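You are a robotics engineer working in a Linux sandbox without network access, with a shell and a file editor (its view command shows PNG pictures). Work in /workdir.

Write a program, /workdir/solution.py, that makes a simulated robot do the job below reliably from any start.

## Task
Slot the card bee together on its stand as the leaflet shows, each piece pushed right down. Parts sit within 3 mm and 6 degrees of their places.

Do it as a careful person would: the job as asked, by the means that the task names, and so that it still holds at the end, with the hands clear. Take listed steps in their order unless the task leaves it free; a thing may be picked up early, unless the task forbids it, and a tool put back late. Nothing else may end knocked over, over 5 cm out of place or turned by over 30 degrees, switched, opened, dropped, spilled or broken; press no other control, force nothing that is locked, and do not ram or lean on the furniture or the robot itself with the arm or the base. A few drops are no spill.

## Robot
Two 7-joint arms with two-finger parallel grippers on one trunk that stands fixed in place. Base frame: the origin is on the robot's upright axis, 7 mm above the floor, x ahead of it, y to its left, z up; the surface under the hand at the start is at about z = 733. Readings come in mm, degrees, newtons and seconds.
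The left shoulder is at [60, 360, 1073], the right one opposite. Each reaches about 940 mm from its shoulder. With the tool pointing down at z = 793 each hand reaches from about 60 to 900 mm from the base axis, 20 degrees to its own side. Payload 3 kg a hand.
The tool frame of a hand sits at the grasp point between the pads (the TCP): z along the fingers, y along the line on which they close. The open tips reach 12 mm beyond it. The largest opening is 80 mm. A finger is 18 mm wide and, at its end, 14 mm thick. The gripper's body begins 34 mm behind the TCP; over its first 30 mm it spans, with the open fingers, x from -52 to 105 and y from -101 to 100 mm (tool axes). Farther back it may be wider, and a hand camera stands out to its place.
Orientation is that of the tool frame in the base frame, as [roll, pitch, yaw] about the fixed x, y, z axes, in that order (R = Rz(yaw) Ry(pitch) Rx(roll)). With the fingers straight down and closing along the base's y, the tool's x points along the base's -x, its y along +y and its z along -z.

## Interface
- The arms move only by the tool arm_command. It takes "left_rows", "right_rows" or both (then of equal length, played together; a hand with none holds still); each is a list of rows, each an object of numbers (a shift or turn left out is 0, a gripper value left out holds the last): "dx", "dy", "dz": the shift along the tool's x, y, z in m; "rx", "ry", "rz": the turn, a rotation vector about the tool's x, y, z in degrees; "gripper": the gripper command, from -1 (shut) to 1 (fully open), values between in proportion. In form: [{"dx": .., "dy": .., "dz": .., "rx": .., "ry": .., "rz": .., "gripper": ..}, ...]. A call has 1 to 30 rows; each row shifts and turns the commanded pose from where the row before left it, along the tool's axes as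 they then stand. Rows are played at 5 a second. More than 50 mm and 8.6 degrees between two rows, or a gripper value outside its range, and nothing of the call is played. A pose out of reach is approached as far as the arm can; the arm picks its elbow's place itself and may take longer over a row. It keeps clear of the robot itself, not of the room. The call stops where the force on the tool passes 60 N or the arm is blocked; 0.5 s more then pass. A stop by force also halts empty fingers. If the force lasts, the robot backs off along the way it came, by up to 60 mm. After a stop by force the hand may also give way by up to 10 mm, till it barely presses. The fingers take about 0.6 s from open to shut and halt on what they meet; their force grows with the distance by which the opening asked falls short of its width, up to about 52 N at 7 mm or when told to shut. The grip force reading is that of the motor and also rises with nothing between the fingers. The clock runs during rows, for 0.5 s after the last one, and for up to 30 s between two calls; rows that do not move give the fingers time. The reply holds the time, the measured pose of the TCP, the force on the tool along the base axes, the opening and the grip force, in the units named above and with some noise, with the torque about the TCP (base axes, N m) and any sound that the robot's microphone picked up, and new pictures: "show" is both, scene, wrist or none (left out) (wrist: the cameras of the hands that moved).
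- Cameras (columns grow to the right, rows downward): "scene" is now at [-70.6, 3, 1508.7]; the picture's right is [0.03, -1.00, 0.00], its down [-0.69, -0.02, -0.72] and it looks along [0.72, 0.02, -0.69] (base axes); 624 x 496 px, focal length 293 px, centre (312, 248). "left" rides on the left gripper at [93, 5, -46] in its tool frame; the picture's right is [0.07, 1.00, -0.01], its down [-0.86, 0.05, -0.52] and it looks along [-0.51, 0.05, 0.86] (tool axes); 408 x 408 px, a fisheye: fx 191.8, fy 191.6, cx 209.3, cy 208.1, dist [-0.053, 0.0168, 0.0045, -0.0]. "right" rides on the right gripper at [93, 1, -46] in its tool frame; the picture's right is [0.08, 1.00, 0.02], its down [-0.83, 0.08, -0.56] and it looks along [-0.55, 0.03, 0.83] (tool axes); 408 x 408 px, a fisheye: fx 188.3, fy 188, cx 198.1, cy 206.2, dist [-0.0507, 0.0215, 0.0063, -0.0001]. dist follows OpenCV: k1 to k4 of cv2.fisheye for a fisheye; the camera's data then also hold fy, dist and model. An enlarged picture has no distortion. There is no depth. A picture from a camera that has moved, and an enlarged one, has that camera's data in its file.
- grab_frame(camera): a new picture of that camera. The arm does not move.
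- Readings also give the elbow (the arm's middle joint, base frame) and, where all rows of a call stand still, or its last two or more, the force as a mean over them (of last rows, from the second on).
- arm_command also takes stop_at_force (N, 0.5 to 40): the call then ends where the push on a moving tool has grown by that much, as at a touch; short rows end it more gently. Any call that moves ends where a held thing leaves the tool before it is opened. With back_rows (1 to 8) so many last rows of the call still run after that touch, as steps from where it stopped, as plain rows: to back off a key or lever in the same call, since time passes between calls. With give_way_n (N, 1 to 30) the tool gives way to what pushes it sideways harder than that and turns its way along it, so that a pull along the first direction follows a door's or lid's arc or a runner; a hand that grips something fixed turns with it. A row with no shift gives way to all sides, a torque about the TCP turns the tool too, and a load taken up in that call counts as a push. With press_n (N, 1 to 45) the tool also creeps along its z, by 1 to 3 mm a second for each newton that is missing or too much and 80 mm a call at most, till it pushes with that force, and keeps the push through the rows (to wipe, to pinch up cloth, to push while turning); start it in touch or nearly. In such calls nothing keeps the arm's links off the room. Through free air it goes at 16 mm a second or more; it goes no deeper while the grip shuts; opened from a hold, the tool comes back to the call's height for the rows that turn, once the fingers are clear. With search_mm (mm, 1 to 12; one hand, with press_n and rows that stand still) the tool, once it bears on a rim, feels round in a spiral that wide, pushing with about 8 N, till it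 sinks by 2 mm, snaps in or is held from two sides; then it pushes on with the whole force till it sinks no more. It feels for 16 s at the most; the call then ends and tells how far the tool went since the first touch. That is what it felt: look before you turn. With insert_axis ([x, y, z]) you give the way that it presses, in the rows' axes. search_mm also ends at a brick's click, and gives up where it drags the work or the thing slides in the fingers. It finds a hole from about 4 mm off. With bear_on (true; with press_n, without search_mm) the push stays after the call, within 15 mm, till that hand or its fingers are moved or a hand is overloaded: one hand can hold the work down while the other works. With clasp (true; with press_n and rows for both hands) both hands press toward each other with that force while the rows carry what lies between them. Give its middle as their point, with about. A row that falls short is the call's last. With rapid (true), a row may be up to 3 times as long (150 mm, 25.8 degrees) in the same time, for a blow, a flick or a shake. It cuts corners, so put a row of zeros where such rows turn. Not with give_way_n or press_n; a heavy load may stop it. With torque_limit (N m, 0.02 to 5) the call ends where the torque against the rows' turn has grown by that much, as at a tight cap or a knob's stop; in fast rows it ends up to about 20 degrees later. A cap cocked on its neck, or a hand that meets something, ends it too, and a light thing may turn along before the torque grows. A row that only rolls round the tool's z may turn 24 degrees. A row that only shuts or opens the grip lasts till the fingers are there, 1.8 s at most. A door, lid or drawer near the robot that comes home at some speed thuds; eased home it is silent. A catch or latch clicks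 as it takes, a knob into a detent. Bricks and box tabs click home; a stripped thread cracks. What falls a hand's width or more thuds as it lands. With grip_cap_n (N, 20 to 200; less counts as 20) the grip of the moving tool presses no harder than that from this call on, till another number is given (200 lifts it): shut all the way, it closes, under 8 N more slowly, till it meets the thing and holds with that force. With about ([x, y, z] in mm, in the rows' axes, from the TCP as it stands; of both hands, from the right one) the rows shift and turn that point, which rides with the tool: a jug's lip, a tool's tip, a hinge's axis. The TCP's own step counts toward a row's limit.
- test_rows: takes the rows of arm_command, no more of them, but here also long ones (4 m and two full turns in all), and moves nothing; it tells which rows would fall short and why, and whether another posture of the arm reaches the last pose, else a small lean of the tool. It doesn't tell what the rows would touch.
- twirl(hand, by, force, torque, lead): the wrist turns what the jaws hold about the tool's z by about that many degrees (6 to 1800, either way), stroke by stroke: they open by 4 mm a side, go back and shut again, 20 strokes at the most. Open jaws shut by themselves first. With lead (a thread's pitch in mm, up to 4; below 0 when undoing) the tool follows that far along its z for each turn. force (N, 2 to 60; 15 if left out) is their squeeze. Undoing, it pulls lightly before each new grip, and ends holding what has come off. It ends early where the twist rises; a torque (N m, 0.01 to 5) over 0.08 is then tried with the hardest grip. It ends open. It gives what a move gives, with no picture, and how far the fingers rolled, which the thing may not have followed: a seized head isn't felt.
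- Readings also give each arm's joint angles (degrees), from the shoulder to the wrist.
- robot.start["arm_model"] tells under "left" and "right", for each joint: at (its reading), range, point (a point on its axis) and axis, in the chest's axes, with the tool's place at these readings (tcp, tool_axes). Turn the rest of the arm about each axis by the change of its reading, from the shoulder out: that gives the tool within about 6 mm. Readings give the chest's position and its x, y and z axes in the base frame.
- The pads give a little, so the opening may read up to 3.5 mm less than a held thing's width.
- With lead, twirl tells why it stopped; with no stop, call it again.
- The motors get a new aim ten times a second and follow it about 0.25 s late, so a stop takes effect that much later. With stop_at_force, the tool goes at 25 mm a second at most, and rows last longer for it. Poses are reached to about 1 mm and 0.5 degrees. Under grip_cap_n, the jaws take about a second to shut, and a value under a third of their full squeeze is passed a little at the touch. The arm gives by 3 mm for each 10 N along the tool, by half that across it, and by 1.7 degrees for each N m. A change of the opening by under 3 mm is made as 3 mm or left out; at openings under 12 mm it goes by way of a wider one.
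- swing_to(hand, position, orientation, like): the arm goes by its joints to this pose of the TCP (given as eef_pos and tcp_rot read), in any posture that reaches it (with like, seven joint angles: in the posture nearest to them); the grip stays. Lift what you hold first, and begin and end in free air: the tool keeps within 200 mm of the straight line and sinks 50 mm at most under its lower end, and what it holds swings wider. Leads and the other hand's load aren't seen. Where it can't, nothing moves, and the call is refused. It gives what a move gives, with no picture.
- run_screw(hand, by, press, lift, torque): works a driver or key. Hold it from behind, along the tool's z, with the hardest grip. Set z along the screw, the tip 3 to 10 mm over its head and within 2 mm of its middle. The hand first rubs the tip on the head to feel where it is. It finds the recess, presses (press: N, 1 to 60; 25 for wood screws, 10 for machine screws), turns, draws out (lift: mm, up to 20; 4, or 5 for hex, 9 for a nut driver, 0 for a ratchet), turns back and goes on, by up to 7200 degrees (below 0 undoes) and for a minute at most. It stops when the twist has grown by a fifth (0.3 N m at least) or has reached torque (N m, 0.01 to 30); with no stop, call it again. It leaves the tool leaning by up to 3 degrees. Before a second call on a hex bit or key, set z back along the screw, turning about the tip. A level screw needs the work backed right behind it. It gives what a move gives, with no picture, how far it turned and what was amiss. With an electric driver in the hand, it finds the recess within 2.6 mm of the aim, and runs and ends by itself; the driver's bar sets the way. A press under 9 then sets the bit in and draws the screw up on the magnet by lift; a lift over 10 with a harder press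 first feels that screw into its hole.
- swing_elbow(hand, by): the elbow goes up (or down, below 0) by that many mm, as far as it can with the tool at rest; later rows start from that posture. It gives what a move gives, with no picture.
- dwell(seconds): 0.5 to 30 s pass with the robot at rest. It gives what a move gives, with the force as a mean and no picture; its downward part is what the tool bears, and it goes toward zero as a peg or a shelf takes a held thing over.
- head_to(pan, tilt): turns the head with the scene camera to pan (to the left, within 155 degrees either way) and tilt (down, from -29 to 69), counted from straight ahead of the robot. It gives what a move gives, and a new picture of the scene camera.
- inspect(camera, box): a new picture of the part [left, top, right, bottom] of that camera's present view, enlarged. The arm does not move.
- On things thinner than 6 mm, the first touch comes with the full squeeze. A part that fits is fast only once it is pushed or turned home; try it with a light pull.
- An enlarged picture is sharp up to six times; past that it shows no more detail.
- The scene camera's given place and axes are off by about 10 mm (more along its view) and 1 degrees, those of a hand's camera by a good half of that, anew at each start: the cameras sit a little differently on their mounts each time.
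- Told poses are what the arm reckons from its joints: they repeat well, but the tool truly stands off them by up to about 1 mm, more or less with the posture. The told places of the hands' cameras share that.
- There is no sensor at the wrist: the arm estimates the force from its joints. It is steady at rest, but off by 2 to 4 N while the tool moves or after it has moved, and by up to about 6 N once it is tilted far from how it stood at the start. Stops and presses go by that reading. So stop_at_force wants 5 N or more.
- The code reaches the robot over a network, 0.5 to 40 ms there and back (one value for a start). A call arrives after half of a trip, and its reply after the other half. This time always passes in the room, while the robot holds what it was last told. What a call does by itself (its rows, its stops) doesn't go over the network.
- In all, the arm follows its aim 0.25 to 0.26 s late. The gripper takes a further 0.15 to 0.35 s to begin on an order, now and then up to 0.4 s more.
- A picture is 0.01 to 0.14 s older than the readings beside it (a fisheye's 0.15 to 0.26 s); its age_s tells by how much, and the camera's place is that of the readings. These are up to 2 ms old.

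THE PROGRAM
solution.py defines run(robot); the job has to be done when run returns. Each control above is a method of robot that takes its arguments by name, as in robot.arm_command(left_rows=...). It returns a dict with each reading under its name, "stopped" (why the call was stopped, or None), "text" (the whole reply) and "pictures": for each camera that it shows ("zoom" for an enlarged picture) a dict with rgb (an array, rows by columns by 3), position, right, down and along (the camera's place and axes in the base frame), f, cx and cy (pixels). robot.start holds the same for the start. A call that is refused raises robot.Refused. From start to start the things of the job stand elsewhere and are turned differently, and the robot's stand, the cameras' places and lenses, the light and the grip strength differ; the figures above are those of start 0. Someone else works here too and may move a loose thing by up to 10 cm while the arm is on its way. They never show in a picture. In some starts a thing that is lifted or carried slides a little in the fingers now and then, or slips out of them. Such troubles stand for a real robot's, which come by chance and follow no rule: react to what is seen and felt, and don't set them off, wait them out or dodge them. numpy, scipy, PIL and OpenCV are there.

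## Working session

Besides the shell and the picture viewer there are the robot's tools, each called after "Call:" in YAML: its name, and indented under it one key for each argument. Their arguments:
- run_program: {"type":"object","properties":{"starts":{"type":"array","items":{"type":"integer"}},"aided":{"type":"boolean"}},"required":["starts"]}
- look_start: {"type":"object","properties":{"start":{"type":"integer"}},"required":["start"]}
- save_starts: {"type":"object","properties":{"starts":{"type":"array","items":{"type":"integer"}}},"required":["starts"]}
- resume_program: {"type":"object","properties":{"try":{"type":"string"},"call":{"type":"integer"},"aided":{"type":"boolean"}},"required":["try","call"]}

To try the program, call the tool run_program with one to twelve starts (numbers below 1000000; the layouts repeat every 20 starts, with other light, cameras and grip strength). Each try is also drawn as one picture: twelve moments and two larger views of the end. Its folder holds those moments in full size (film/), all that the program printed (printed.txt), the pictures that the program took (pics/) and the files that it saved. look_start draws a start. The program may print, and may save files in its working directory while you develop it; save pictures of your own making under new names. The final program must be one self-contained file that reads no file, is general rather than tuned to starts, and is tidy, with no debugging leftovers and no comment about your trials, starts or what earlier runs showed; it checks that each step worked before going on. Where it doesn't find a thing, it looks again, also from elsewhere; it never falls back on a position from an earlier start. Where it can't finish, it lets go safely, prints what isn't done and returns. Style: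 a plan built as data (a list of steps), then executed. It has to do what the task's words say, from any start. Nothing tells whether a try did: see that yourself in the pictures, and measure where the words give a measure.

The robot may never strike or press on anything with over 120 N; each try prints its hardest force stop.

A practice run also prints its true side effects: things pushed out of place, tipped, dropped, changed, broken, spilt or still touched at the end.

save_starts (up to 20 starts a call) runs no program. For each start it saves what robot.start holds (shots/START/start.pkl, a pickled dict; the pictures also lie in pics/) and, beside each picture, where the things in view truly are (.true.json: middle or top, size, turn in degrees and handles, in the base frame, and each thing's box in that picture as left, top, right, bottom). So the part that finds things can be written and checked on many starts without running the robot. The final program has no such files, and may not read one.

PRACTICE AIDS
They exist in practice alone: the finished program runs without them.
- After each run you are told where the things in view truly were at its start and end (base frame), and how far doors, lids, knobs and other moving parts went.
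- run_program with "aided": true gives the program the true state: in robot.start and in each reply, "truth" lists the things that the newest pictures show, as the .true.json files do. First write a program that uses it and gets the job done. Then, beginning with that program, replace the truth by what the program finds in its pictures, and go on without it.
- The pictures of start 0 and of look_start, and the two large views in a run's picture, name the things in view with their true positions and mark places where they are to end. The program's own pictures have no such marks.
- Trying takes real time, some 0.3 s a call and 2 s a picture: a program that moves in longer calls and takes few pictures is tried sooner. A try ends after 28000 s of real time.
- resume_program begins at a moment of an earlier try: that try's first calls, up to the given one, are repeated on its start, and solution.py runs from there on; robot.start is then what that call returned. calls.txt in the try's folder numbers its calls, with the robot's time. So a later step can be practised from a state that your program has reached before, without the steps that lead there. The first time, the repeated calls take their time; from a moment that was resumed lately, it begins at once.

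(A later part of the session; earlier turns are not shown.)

```bash
cd /workdir; head -42 runs/011_start2/log.txt | cut -c1-210; grep -E "stopped|\['" runs/011_start4/log.txt runs/011_start13/log.txt | cut -c1-420
```

```text
move 2.7 left [ 400.  480. 1000.] err [ 1.2 -0.5 -0.2] [0. 0. 0.] None [0.1, -0.3, 0.1] 80.1 []
move 4.9 right [ 400. -480. 1000.] err [ 0.3  0.1 -0.2] [ 0.1 -0.2  0. ] None [0.0, -0.4, 0.4] 80.1 []
move 7.9 left [721. 180. 900.] err [ 0.8 -0.9  1. ] [0.22 0.03 0.1 ] None [-0.5, -0.8, 1.8] 80.1 []
grip 12 12.2 0.1 [-0.6, -0.6, 0.8] None
move 11.5 left [721. 180. 834.] err [-0.7  0.5  0.1] [0.13 0.06 0.1 ] None [-0.2, -1.2, 0.7] 12.2 []
move 13.1 left [721. 180. 809.] err [0.3 0.3 0.1] [0.22 0.03 0.1 ] None [-0.9, -0.5, 1.2] 12.2 []
grip 0 2.8 54.5 [-1.0, -0.3, 1.2] None
move 17.0 left [721. 180. 970.] err [-0.1  0.3 -0.4] [0.22 0.03 0.1 ] None [0.5, 0.0, 0.6] 2.8 []
move 18.0 left [ 571. -120.  970.] err [ 1.253e+02  2.507e+02 -1.000e-01] [0.22 0.03 0.2 ] stopped in row 3 (left hand): the held thing left the tool; the commanded pose is now the measured one [0.6, 0.1, -0.2]
0 large  2.8 None 18.0 stopped in row 3 
move 19.0 left [707. 139. 900.] err [ 0.5 -0.2  0.7] [0.13 0.06 0.1 ] None [-1.0, -1.5, 1.0] 0.0 []
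grip 12 11.9 0.1 [-0.2, -1.1, 0.3] None
move 21.3 left [707. 139. 827.] err [ 0.2 -0.5  0.1] [0.13 0.06 0.1 ] None [-0.2, 0.1, 0.8] 11.9 []
move 22.8 left [707. 139. 802.] err [0.5 0.  0.7] [0.13 0.06 0.1 ] None [-0.1, -1.3, 0.4] 11.9 []
grip 0 5.9 55.2 [0.1, 0.1, 4.1] None
move 31.3 left [707. 139. 970.] err [0.3 0.  0. ] [0.13 0.06 0.1 ] None [-0.2, -0.3, 0.1] 5.2 ['heard: thud']
move 34.7 left [ 557. -161.  970.] err [-0.5  0.3  0.1] [ 0.19 -0.06  0.1 ] None [0.2, -0.1, 0.8] 5.2 []
move 38.0 left [707. 139. 970.] err [-0.3 -0.4 -0.4] [ 0.13  0.06 -0.  ] None [-0.4, 0.1, -1.1] 5.2 []
move 40.4 left [707. 139. 824.] err [-0.2  0.1 -0.3] [0.13 0.06 0.1 ] None [-0.2, 0.1, 1.3] 5.2 []
0 yellow 5.9 (array([ 2.,  2., -2.]), 1) 40.4 
move 42.5 left [707. 139. 802.] err [ 1.2 -0.2  4.7] [ 0.16 -0.16  0.1 ] None [-2.0, 0.9, 9.7] 5.2 []
grip 12 12.2 0.0 [-0.1, 0.1, 0.8] None
move 46.0 left [707. 139. 900.] err [-0.1  0.  -0.5] [0.13 0.06 0.1 ] None [0.4, -0.1, 1.4] 12.2 []
move 47.0 left [688.  65. 900.] err [0.  0.5 0.1] [ 0.22  0.01 -0.1 ] None [0.6, 0.2, 0.4] 12.2 []
grip 12 12.2 0.0 [0.7, -0.6, 0.7] None
move 49.1 left [688.  65. 827.] err [ 0.4 -0.2  0.4] [ 0.04  0.09 -0.1 ] None [0.5, -1.1, 0.8] 12.2 []
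move 50.6 left [688.  65. 802.] err [-0.1 -0.2  0.1] [-0.   0.  -0.1] None [-0.3, -1.2, 1.4] 12.2 []
grip 0 0.0 39.4 [-0.2, -1.3, 1.1] None
move 54.7 left [688.  65. 970.] err [-0.3  0.   0.5] [-0.   0.  -0.1] None [0.8, 0.9, -0.4] 0.0 []
move 58.1 left [ 538. -235.  970.] err [-0.6  0.8 -0.3] [ 0.18 -0.08 -0.  ] None [0.0, -0.6, 0.1] 0.0 []
move 61.5 left [688.  65. 970.] err [ 0.1 -0.2 -0.4] [-0.05  0.13 -0.1 ] None [-0.1, -0.5, 1.4] 0.0 []
move 63.6 left [688.  65. 824.] err [0.4 0.2 0.4] [-0.   0.  -0.1] None [0.3, 0.0, 0.3] 0.0 []
0 yellow 0.0 (array([-150.,  123.,  190.]), 0) 63.6 
move 65.8 left [688.  65. 802.] err [0.2 0.2 0.3] [-0.   0.  -0.1] None [-0.1, -0.1, 0.2] 0.0 []
grip 12 11.9 0.0 [0.0, 0.2, 0.1] None
move 68.9 left [688.  65. 900.] err [ 0.   0.3 -0.1] [-0.   0.  -0.1] None [0.3, 0.0, 0.5] 11.9 []
move 70.4 left [734. 221. 900.] err [ 0.  -0.2  0.4] [-0.1   0.03 -0.2 ] None [0.6, 0.0, 0.8] 11.9 []
grip 12 11.9 0.1 [0.7, -0.4, 0.9] None
move 72.7 left [734. 221. 814.] err [ 0.5 -0.1  0.8] [ 0.1  -0.03 -0.2 ] None [0.5, -0.5, 1.2] 11.9 []
move 74.3 left [734. 221. 789.] err [ 0.7 -0.1  0.2] [-0.   0.  -0.2] None [0.3, 0.6, 0.8] 11.9 []
grip 0 0.0 42.3 [0.4, 0.5, 0.7] None
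move 78.4 left [734. 221. 970.] err [-0.3 -0.1 -0.3] [-0.   0.  -0.2] None [-0.5, -0.3, -1.2] 0.0 []
runs/011_start4/log.txt:move 194.9 right [663.   2. 790.] err [-0.1  1.1 11.3] [0.02 0.2  0.2 ] stopped in row 5 (right hand): the force on the tool passed its limit at 63 N (the readings are from after the stop); the commanded pose is now the measured one [1.5, -0.1, -0.8] 13.0 ['stops so far: 1, the hardest at 63 N', 'stopped in row 5 (right hand): the force on the tool passed its limit at 63 N (the readings are fr
runs/011_start4/log.txt:grip 0 2.6 42.4 [-0.8, -0.5, 3.4] stopped in row 1 (right hand): the force on the tool passed its limit at 60 N (the readings are from after the stop); the commanded pose is now the measured one
runs/011_start4/log.txt:move 199.0 right [663.   2. 970.] err [ 0.9  1.7 14.4] [ 0.33 -0.74  0.  ] None [0.7, 1.0, -1.2] 2.6 ['stops so far: 2, the hardest at 63 N']
runs/011_start4/log.txt:move 202.4 right [ 513. -298.  970.] err [1.4 2.1 9.9] [ 0.33 -0.74  0.  ] None [1.7, 1.0, -2.7] 2.6 ['stops so far: 2, the hardest at 63 N']
runs/011_start4/log.txt:move 205.7 right [663.   2. 970.] err [ 0.7  1.2 13.9] [ 0.33 -0.74  0.  ] None [0.4, 0.3, -3.1] 2.6 ['stops so far: 2, the hardest at 63 N']
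runs/011_start4/log.txt:move 207.8 right [663.   2. 812.] err [ 2.8  3.5 14.5] [ 0.33 -0.74  0.  ] None [0.6, 1.7, -1.6] 2.6 ['stops so far: 2, the hardest at 63 N']
runs/011_start4/log.txt:move 209.9 right [663.   2. 790.] err [ 4.5  4.3 26.4] [ 0.42 -0.85 -0.1 ] None [-2.5, -1.6, 19.9] 2.6 ['stops so far: 2, the hardest at 63 N']
runs/011_start4/log.txt:move 213.4 right [663.   2. 900.] err [ 2.2  2.4 13.8] [ 0.24 -0.63  0.  ] None [0.0, 1.6, -0.4] 12.6 ['stops so far: 2, the hardest at 63 N']
runs/011_start4/log.txt:move 214.7 right [ 649. -134.  900.] err [ 1.8  3.  13.7] [ 0.55 -0.65  0.4 ] None [0.6, 0.8, -2.2] 12.6 ['stops so far: 2, the hardest at 63 N']
runs/011_start4/log.txt:move 216.9 right [ 649. -134.  815.] err [ 3.8  2.8 13.2] [ 0.35 -0.63  0.3 ] None [0.3, 0.3, -3.4] 12.6 ['stops so far: 2, the hardest at 63 N']
runs/011_start4/log.txt:move 218.4 right [ 649. -134.  790.] err [ 4.   4.6 17.5] [ 0.54 -0.75  0.4 ] None [-3.0, -0.2, 4.9] 12.6 ['stops so far: 2, the hardest at 63 N']
runs/011_start4/log.txt:move 222.3 right [ 649. -134.  970.] err [ 1.4  1.9 13.2] [ 0.64 -0.76 -0.1 ] None [0.1, 0.2, -3.7] 0.0 ['stops so far: 2, the hardest at 63 N']
runs/011_start4/log.txt:move 225.6 right [ 499. -434.  970.] err [2.  1.1 8.5] [ 0.73 -0.87 -0.09] None [1.1, 1.7, -0.9] 0.0 ['stops so far: 2, the hardest at 63 N']
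runs/011_start4/log.txt:move 228.9 right [ 649. -134.  970.] err [ 1.2  1.5 13.2] [ 0.54 -0.75 -0.1 ] None [0.2, 0.0, 0.3] 0.0 ['stops so far: 2, the hardest at 63 N']
runs/011_start4/log.txt:move 231.0 right [ 649. -134.  812.] err [ 3.1  3.7 12.4] [ 0.64 -0.76 -0.1 ] None [-1.4, -0.3, -1.3] 0.0 ['stops so far: 2, the hardest at 63 N']
runs/011_start4/log.txt:move 233.1 right [ 649. -134.  790.] err [ 4.3  4.3 17.4] [ 0.82 -0.97  0.01] None [-3.7, 0.1, 8.3] 0.0 ['stops so far: 2, the hardest at 63 N']
runs/011_start4/log.txt:move 237.0 right [ 649. -134.  900.] err [ 2.2  2.4 13.1] [ 0.33 -0.83  0.  ] None [1.1, -0.2, -2.8] 12.0 ['stops so far: 2, the hardest at 63 N']
runs/011_start4/log.txt:move 238.1 right [642.1 -32.3 900. ] err [ 2.4  1.5 12.3] [ 0.23 -0.63  0.3 ] None [1.2, 0.4, -1.4] 12.0 ['stops so far: 2, the hardest at 63 N']
runs/011_start4/log.txt:move 240.1 right [642.1 -32.3 835. ] err [ 2.7  3.  14. ] [ 0.43 -0.65  0.4 ] None [-2.1, 1.7, -1.3] 12.0 ['stops so far: 2, the hardest at 63 N']
runs/011_start4/log.txt:move 241.6 right [642.1 -32.3 810. ] err [ 3.1  3.1 13.9] [ 0.33 -0.64  0.4 ] None [0.6, -0.1, -1.5] 12.0 ['stops so far: 2, the hardest at 63 N']
runs/011_start4/log.txt:move 245.5 right [642.1 -32.3 970. ] err [ 1.5  1.8 13. ] [ 0.32 -0.64 -0.1 ] None [-0.5, 0.1, -0.8] 0.0 ['stops so far: 2, the hardest at 63 N']
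runs/011_start4/log.txt:move 248.8 right [ 492.1 -332.3  970. ] err [1.8 1.2 8.8] [ 0.51 -0.77 -0.1 ] None [0.8, -0.4, -3.0] 0.0 ['stops so far: 2, the hardest at 63 N']
runs/011_start4/log.txt:move 252.1 right [642.1 -32.3 970. ] err [ 0.6  1.6 13.1] [ 0.22 -0.63 -0.1 ] None [-1.2, 1.6, -1.4] 0.0 ['stops so far: 2, the hardest at 63 N']
runs/011_start4/log.txt:move 254.0 right [642.1 -32.3 832. ] err [ 2.7  3.4 13.7] [ 0.31 -0.74 -0.1 ] None [-0.4, -0.2, -2.1] 0.0 ['stops so far: 2, the hardest at 63 N']
runs/011_start4/log.txt:move 256.1 right [642.1 -32.3 810. ] err [ 2.8  3.2 13.3] [ 0.32 -0.64 -0.1 ] None [0.5, 0.1, -0.6] 0.0 ['stops so far: 2, the hardest at 63 N']
runs/011_start4/log.txt:move 258.9 right [642.1 -32.3 900. ] err [ 1.8  2.  13.1] [ 0.42 -0.66 -0.1 ] None [1.1, 0.7, -1.4] 12.0 ['stops so far: 2, the hardest at 63 N']
runs/011_start4/log.txt:move 259.9 right [640.1 -86.5 900. ] err [ 2.6  2.9 13.2] [ 0.51 -0.86  0.2 ] None [-2.3, 0.2, -3.7] 12.0 ['stops so far: 2, the hardest at 63 N']
runs/011_start4/log.txt:move 261.9 right [640.1 -86.5 828. ] err [ 2.4  2.9 12.9] [ 0.33 -0.74  0.2 ] None [0.7, 0.0, 0.7] 12.0 ['stops so far: 2, the hardest at 63 N']
runs/011_start4/log.txt:move 263.4 right [640.1 -86.5 803. ] err [ 3.8  4.1 17.3] [ 0.49 -1.06  0.21] None [-1.7, 2.0, 5.9] 12.0 ['stops so far: 2, the hardest at 63 N']
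runs/011_start4/log.txt:move 267.4 right [640.1 -86.5 970. ] err [ 1.3  1.6 12.7] [ 0.64 -0.57  0.2 ] None [-0.8, 1.5, -2.3] 0.0 ['stops so far: 2, the hardest at 63 N']
runs/011_start4/log.txt:move 270.7 right [ 490.1 -386.5  970. ] err [2.  1.9 8.5] [ 0.74 -0.58  0.2 ] None [0.1, 0.3, -1.3] 0.0 ['stops so far: 2, the hardest at 63 N']
runs/011_start4/log.txt:move 274.0 right [640.1 -86.5 970. ] err [ 1.4  1.7 12.6] [ 0.55 -0.56  0.2 ] None [-1.7, 1.2, 0.0] 0.0 ['stops so far: 2, the hardest at 63 N']
runs/011_start4/log.txt:move 276.1 right [640.1 -86.5 825. ] err [ 3.   2.9 13. ] [ 0.64 -0.57  0.2 ] None [0.6, 0.6, -1.8] 0.0 ['stops so far: 2, the hardest at 63 N']
runs/011_start4/log.txt:move 278.3 right [640.1 -86.5 803. ] err [ 4.2  3.9 16.7] [ 0.72 -0.78  0.3 ] None [-0.8, -1.0, 5.9] 0.0 ['stops so far: 2, the hardest at 63 N']
runs/011_start4/log.txt:move 281.7 right [640.1 -86.5 900. ] err [ 1.8  2.7 13.8] [ 0.42 -0.85  0.3 ] None [0.4, 3.0, -3.4] 12.0 ['stops so far: 2, the hardest at 63 N']
runs/011_start4/log.txt:move 282.8 right [ 631.1 -177.5  900. ] err [ 2.3  1.4 12.5] [ 0.51 -0.96  0.3 ] None [1.8, 0.7, -1.5] 12.0 ['stops so far: 2, the hardest at 63 N']
runs/011_start4/log.txt:move 285.0 right [ 631.1 -177.5  828. ] err [ 3.2  3.2 12.6] [ 0.42 -0.85  0.2 ] None [-0.6, -0.6, -2.6] 12.0 ['stops so far: 2, the hardest at 63 N']
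runs/011_start4/log.txt:move 286.5 right [ 631.1 -177.5  803. ] err [ 4.   3.5 17.6] [ 0.48 -1.16  0.31] None [-1.3, -0.2, 6.0] 12.0 ['stops so far: 2, the hardest at 63 N']
runs/011_start4/log.txt:move 290.5 right [ 631.1 -177.5  970. ] err [ 1.8  1.  12.6] [ 0.64 -0.67  0.3 ] None [-0.8, -0.8, -2.9] 0.0 ['stops so far: 2, the hardest at 63 N']
runs/011_start4/log.txt:move 293.8 right [ 481.1 -477.5  970. ] err [2.2 1.7 8.2] [ 0.74 -0.68  0.4 ] None [-0.7, -0.3, -1.0] 0.0 ['stops so far: 2, the hardest at 63 N']
runs/011_start4/log.txt:move 297.2 right [ 631.1 -177.5  970. ] err [ 1.8  1.2 13. ] [ 0.55 -0.56  0.3 ] None [0.1, 1.5, -0.7] 0.0 ['stops so far: 2, the hardest at 63 N']
runs/011_start4/log.txt:move 299.3 right [ 631.1 -177.5  825. ] err [ 3.7  3.1 12.4] [ 0.64 -0.67  0.3 ] None [0.5, 1.1, 0.7] 0.0 ['stops so far: 2, the hardest at 63 N']
runs/011_start4/log.txt:move 301.4 right [ 631.1 -177.5  803. ] err [ 4.2  4.  17.5] [ 0.72 -0.88  0.41] None [-2.3, 1.4, 5.1] 0.0 ['stops so far: 2, the hardest at 63 N']
runs/011_start4/log.txt:move 305.2 right [ 631.1 -177.5  900. ] err [ 2.4  2.2 13.4] [ 0.81 -0.89  0.41] None [-0.8, -0.3, -2.5] 12.0 ['stops so far: 2, the hardest at 63 N']
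runs/011_start4/log.txt:move 306.8 right [649.1   3.5 900. ] err [ 2.2  2.3 15.5] [ 0.23 -0.73  0.2 ] None [1.8, 0.1, -2.2] 12.0 ['stops so far: 2, the hardest at 63 N']
runs/011_start4/log.txt:move 309.0 right [649.1   3.5 815. ] err [ 3.7  3.4 15.7] [ 0.42 -0.85  0.3 ] None [-0.2, 1.6, -2.6] 12.0 ['stops so far: 2, the hardest at 63 N']
runs/011_start4/log.txt:move 310.5 right [649.1   3.5 790. ] err [ 3.6  3.6 17. ] [ 0.42 -0.85  0.3 ] None [1.3, 2.2, 2.0] 12.0 ['stops so far: 2, the hardest at 63 N']
runs/011_start4/log.txt:move 314.5 right [649.1   3.5 970. ] err [ 1.4  1.6 15.1] [ 0.42 -0.85  0.3 ] None [-0.1, 1.3, -1.6] 0.0 ['stops so far: 2, the hardest at 63 N']
runs/011_start4/log.txt:move 317.8 right [ 499.1 -296.5  970. ] err [ 2.2  2.  11.1] [ 0.6  -0.97  0.31] None [-1.9, 0.8, -0.4] 0.0 ['stops so far: 2, the hardest at 63 N']
runs/011_start4/log.txt:move 321.1 right [649.1   3.5 970. ] err [ 1.2  1.3 15.8] [ 0.32 -0.84  0.3 ] None [-0.6, -0.3, -2.1] 0.0 ['stops so far: 2, the hardest at 63 N']
runs/011_start4/log.txt:move 323.3 right [649.1   3.5 812. ] err [ 2.9  3.1 16.1] [ 0.51 -0.96  0.3 ] None [0.5, 0.9, -1.7] 0.0 ['stops so far: 2, the hardest at 63 N']
runs/011_start4/log.txt:move 325.4 right [649.1   3.5 790. ] err [ 3.2  3.4 17.4] [ 0.51 -0.96  0.4 ] None [0.2, 2.5, 0.7] 0.0 ['stops so far: 2, the hardest at 63 N']
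runs/011_start4/log.txt:move 328.6 right [649.1   3.5 900. ] err [ 2.5  1.7 16. ] [ 0.66 -0.47  0.3 ] None [0.7, 1.7, -2.8] 12.0 ['stops so far: 2, the hardest at 63 N']
runs/011_start4/log.txt:move 330.7 right [ 635.1 -132.8  900. ] err [ 2.7  3.7 14.3] [ 0.54 -0.65 -0.2 ] None [0.2, -0.3, -0.8] 12.0 ['stops so far: 2, the hardest at 63 N']
runs/011_start4/log.txt:move 333.6 right [ 635.1 -132.8  815. ] err [ 3.4  3.7 14.3] [ 0.54 -0.65 -0.2 ] None [-0.5, -0.5, -1.8] 12.0 ['stops so far: 2, the hardest at 63 N']
runs/011_start4/log.txt:move 335.2 right [ 635.1 -132.8  790. ] err [ 3.6  3.8 14.5] [ 0.54 -0.65 -0.1 ] None [0.5, 1.4, -1.1] 12.0 ['stops so far: 2, the hardest at 63 N']
runs/011_start4/log.txt:move 339.2 right [ 635.1 -132.8  970. ] err [ 1.3  1.3 14.5] [ 0.55 -0.55 -0.1 ] None [-0.1, -0.6, -1.8] 1.8 ['stops so far: 2, the hardest at 63 N']
runs/011_start4/log.txt:move 342.5 right [ 485.1 -432.8  970. ] err [ 1.4  1.2 10. ] [ 0.64 -0.66 -0.2 ] None [3.2, 1.6, -1.5] 1.8 ['stops so far: 2, the hardest at 63 N']
runs/011_start4/log.txt:move 345.8 right [ 635.1 -132.8  970. ] err [ 1.5  1.3 14.1] [ 0.45 -0.64  0.2 ] None [0.7, -0.3, -1.9] 1.8 ['stops so far: 2, the hardest at 63 N']
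runs/011_start4/log.txt:move 347.2 right [ 635.1 -132.8  812. ] err [ 2.6  2.8 72.4] [ 0.46 -0.44  0.2 ] stopped in row 6 (right hand): the held thing left the tool; the commanded pose is now the measured one [-1.1, 2.0, -1.7] 0.0 ['heard: thud', 'stops so far: 2, the hardest at 63 N', 'stopped in row 6 (right hand): the held thing left the tool; the commanded pose is now the measured one']
runs/011_start4/log.txt:1 small  1.8 (array([ 3.,  2., 14.]), 3) 347.2 stopped in row 6 
runs/011_start13/log.txt:move 63.2 left [ 435. -296.  970.] err [106.5 212.3   1.5] [ 0.22 -0.05  0.1 ] stopped in row 5 (left hand): the held thing left the tool; the commanded pose is now the measured one [0.9, -0.7, 0.2] 0.0 ['heard: thud', 'stopped in row 5 (left hand): the held thing left the tool; the commanded pose is now the measured one']
runs/011_start13/log.txt:0 yellow 2.4 None 63.2 stopped in row 5 
```

View /workdir/runs/011_start2/film.png

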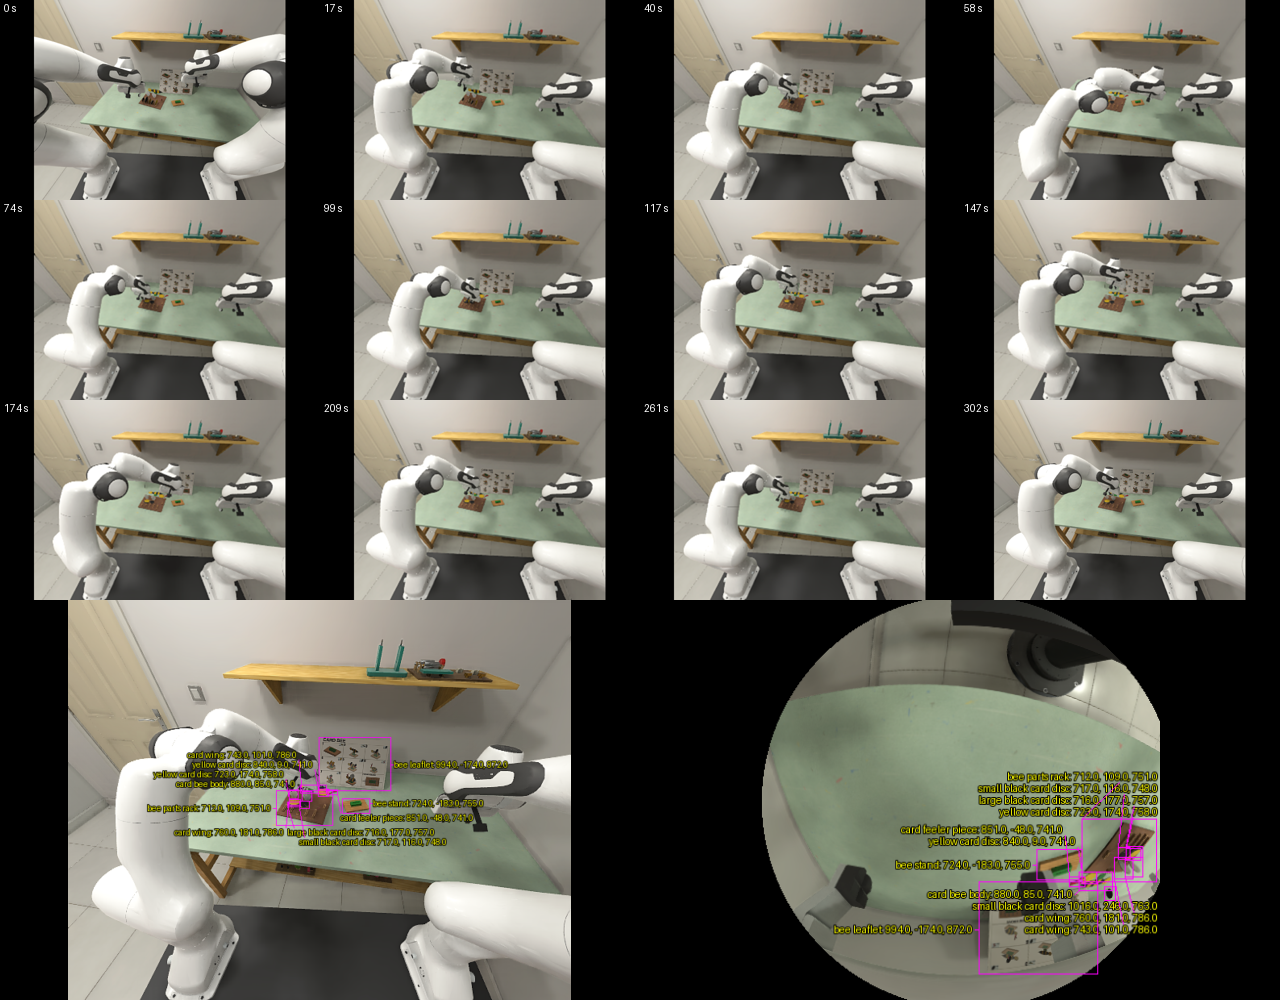

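```bash
cd /workdir && ls -la . dev runs && cat dev/base.py
```

```text
.:
total 36
drwxr-xr-x  7 agent agent 4096 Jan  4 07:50 .
drwxr-xr-x 22 root  root  4096 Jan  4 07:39 ..
drwxr-xr-x  2 agent agent 4096 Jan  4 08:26 dev
drwxr-xr-x  2 agent agent 4096 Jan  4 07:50 pics
drwxr-xr-x 20 agent agent 4096 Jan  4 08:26 runs
drwxr-xr-x 62 agent agent 4096 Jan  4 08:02 shots
-rw-r--r--  1 agent agent 5593 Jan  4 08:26 solution.py
drwxr-xr-x  3 agent agent 4096 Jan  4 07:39 start0

dev:
total 48
drwxr-xr-x 2 agent agent  4096 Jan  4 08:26 .
drwxr-xr-x 7 agent agent  4096 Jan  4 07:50 ..
-rw-r--r-- 1 agent agent 10637 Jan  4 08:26 aided1.py
-rw-r--r-- 1 agent agent  3971 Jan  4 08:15 base.py
-rw-r--r-- 1 agent agent   425 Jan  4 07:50 mont.py
-rw-r--r-- 1 agent agent   903 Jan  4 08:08 r2.py
-rw-r--r-- 1 agent agent  1184 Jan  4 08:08 rect.py
-rw-r--r-- 1 agent agent   720 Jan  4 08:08 sizes.py
-rw-r--r-- 1 agent agent   792 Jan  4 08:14 top.py
-rw-r--r-- 1 agent agent  1081 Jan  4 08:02 truths.py

runs:
total 80
drwxr-xr-x 20 agent agent 4096 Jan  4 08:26 .
drwxr-xr-x  7 agent agent 4096 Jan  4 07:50 ..
drwxr-xr-x  3 agent agent 4096 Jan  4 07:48 002_start0
drwxr-xr-x  4 agent agent 4096 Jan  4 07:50 003_start13
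drwxr-xr-x  4 agent agent 4096 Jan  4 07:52 004_start13
drwxr-xr-x  4 agent agent 4096 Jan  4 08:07 007_start13
drwxr-xr-x  4 agent agent 4096 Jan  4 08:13 008_start13
drwxr-xr-x  4 agent agent 4096 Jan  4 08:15 009_start0
drwxr-xr-x  4 agent agent 4096 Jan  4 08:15 009_start13
drwxr-xr-x  4 agent agent 4096 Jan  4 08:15 009_start17
drwxr-xr-x  4 agent agent 4096 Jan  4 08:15 009_start2
drwxr-xr-x  4 agent agent 4096 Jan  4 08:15 009_start4
drwxr-xr-x  4 agent agent 4096 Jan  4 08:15 009_start6
drwxr-xr-x  4 agent agent 4096 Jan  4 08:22 010_start13
drwxr-xr-x  4 agent agent 4096 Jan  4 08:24 010_start17
drwxr-xr-x  4 agent agent 4096 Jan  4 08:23 010_start2
drwxr-xr-x  4 agent agent 4096 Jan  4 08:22 010_start4
drwxr-xr-x  4 agent agent 4096 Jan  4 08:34 011_start13
drwxr-xr-x  4 agent agent 4096 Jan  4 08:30 011_start2
drwxr-xr-x  4 agent agent 4096 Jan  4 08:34 011_start4
import numpy as np, pickle, cv2
from scipy.spatial.transform import Rotation as Rot

def pose_of(r, h):
    return np.array(r[h+'_eef_pos'], float), Rot.from_euler('xyz', r[h+'_tcp_rot'], degrees=True).as_matrix()

def down(yaw, pitch=0):
    # tool x along yaw heading, z down; pitch leans about the tool y
    return Rot.from_euler('z', yaw, degrees=True).as_matrix() @ np.diag([1., -1, -1]) @ Rot.from_euler('y', pitch, degrees=True).as_matrix()

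class Bot:
    def __init__(s, robot):
        s.r = robot; s.last = robot.start
        s.cmd = {h: pose_of(s.last, h) for h in ('left', 'right')}
    def rows(s, h, p, R, step=40, ang=8):
        p0, R0 = s.cmd[h]
        rv = Rot.from_matrix(R0.T @ R).as_rotvec(degrees=True)
        n = int(max(1, np.ceil(np.linalg.norm(p-p0)/step), np.ceil(np.linalg.norm(rv)/ang)))
        out = []
        Rc = R0
        for i in range(n):
            d = Rc.T @ (p-p0)/n/1000
            out.append(dict(dx=d[0], dy=d[1], dz=d[2], rx=rv[0]/n, ry=rv[1]/n, rz=rv[2]/n))
            Rc = Rc @ Rot.from_rotvec(rv/n, degrees=True).as_matrix()
        return [{k: float(v) for k, v in o.items()} for o in out]
    def move(s, h, p, R=None, step=40, **kw):
        p = np.array(p, float)
        if R is None: R = s.cmd[h][1]
        rows = s.rows(h, p, R, step)
        for i in range(0, len(rows), 30):
            s.last = s.r.arm_command(**{h+'_rows': rows[i:i+30]}, **kw)
            if s.last['stopped']: break
        q, Q = pose_of(s.last, h)
        s.cmd[h] = (q, Q) if s.last['stopped'] else (p, R)
        log('move', s.last['clock'], h, p.round(1), 'err', (q-p).round(1), Rot.from_matrix(Q@R.T).as_rotvec(degrees=True).round(2), s.last['stopped'], s.last[h+'_ft_force'], s.last[h+'_grip_width'], [l for l in s.last['text'].split('\n') if not l.startswith(('right', 'left', 'chest', 'head', 'clock'))])
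        return s.last
    def settle(s, h, p, R=None, n=3):
        for i in range(n):
            q, Q = pose_of(s.last, h)
            if np.abs(q-p).max() < 0.25: break
            s.move(h, s.cmd[h][0]+p-q)

LOGF = []
def log(*a):
    if not LOGF: LOGF.append(open('log.txt', 'w'))
    print(*a, file=LOGF[0], flush=True)

def proj(pic, P):
    d = np.atleast_2d(np.array(P, float)) - pic['position']
    x, y, z = d@pic['right'], d@pic['down'], d@pic['along']
    if pic.get('model') == 'fisheye':
        r = np.hypot(x, y)+1e-9; th = np.arctan2(r, z); k = pic['dist']
        td = th*(1+k[0]*th**2+k[1]*th**4+k[2]*th**6+k[3]*th**8)
        return np.stack([pic['cx']+pic['f']*td*x/r, pic['cy']+pic['fy']*td*y/r], -1)
    return np.stack([pic['cx']+pic['f']*x/z, pic['cy']+pic.get('fy', pic['f'])*y/z], -1)

def cam_now(b, h):
    p0, R0 = pose_of(b.r.start, h); c = dict(b.r.start['pictures'][h]); c.pop('rgb')
    p, R = pose_of(b.last, h); M = R@R0.T
    c['position'] = p+M@(c['position']-p0)
    for k in ('right', 'down', 'along'): c[k] = M@c[k]
    return c

LOG = []
def zoom(b, h, P, half, tag=''):
    u, v = proj(cam_now(b, h), P)[0]
    box = [int(round(x)) for x in (u-half, v-half, u+half, v+half)]
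    r = b.r.inspect(camera=h, box=box)
    pic = r['pictures']['zoom']
    log(tag, box, r['text'])
    LOG.append(dict(tag=tag, hand=h, pic=pic, read={k: v for k, v in b.last.items() if k != 'pictures'}, truth=r.get('truth')))
    return pic
def save_log():
    pickle.dump(LOG, open('log.pkl', 'wb'))

def look_pose(P, heading, elev, dist, pitch=None):
    """heading: azimuth from target to camera (tool x heading)"""
    if pitch is None: pitch = (90-elev)-31
    R = down(heading, -pitch)
    a, e = np.radians(heading), np.radians(elev)
    C = np.array(P, float)+dist*np.array([np.cos(a)*np.cos(e), np.sin(a)*np.cos(e), np.sin(e)])
    return C-R@np.array([93, 0, -46.]), R
def grip(b, h, w, **kw):
    b.last = b.r.arm_command(**{h+'_rows': [{'gripper': max(-1, w/40-1)}]}, **kw)
    log('grip', w, b.last[h+'_grip_width'], b.last[h+'_finger_force'], b.last[h+'_ft_force'], b.last['stopped'])
```

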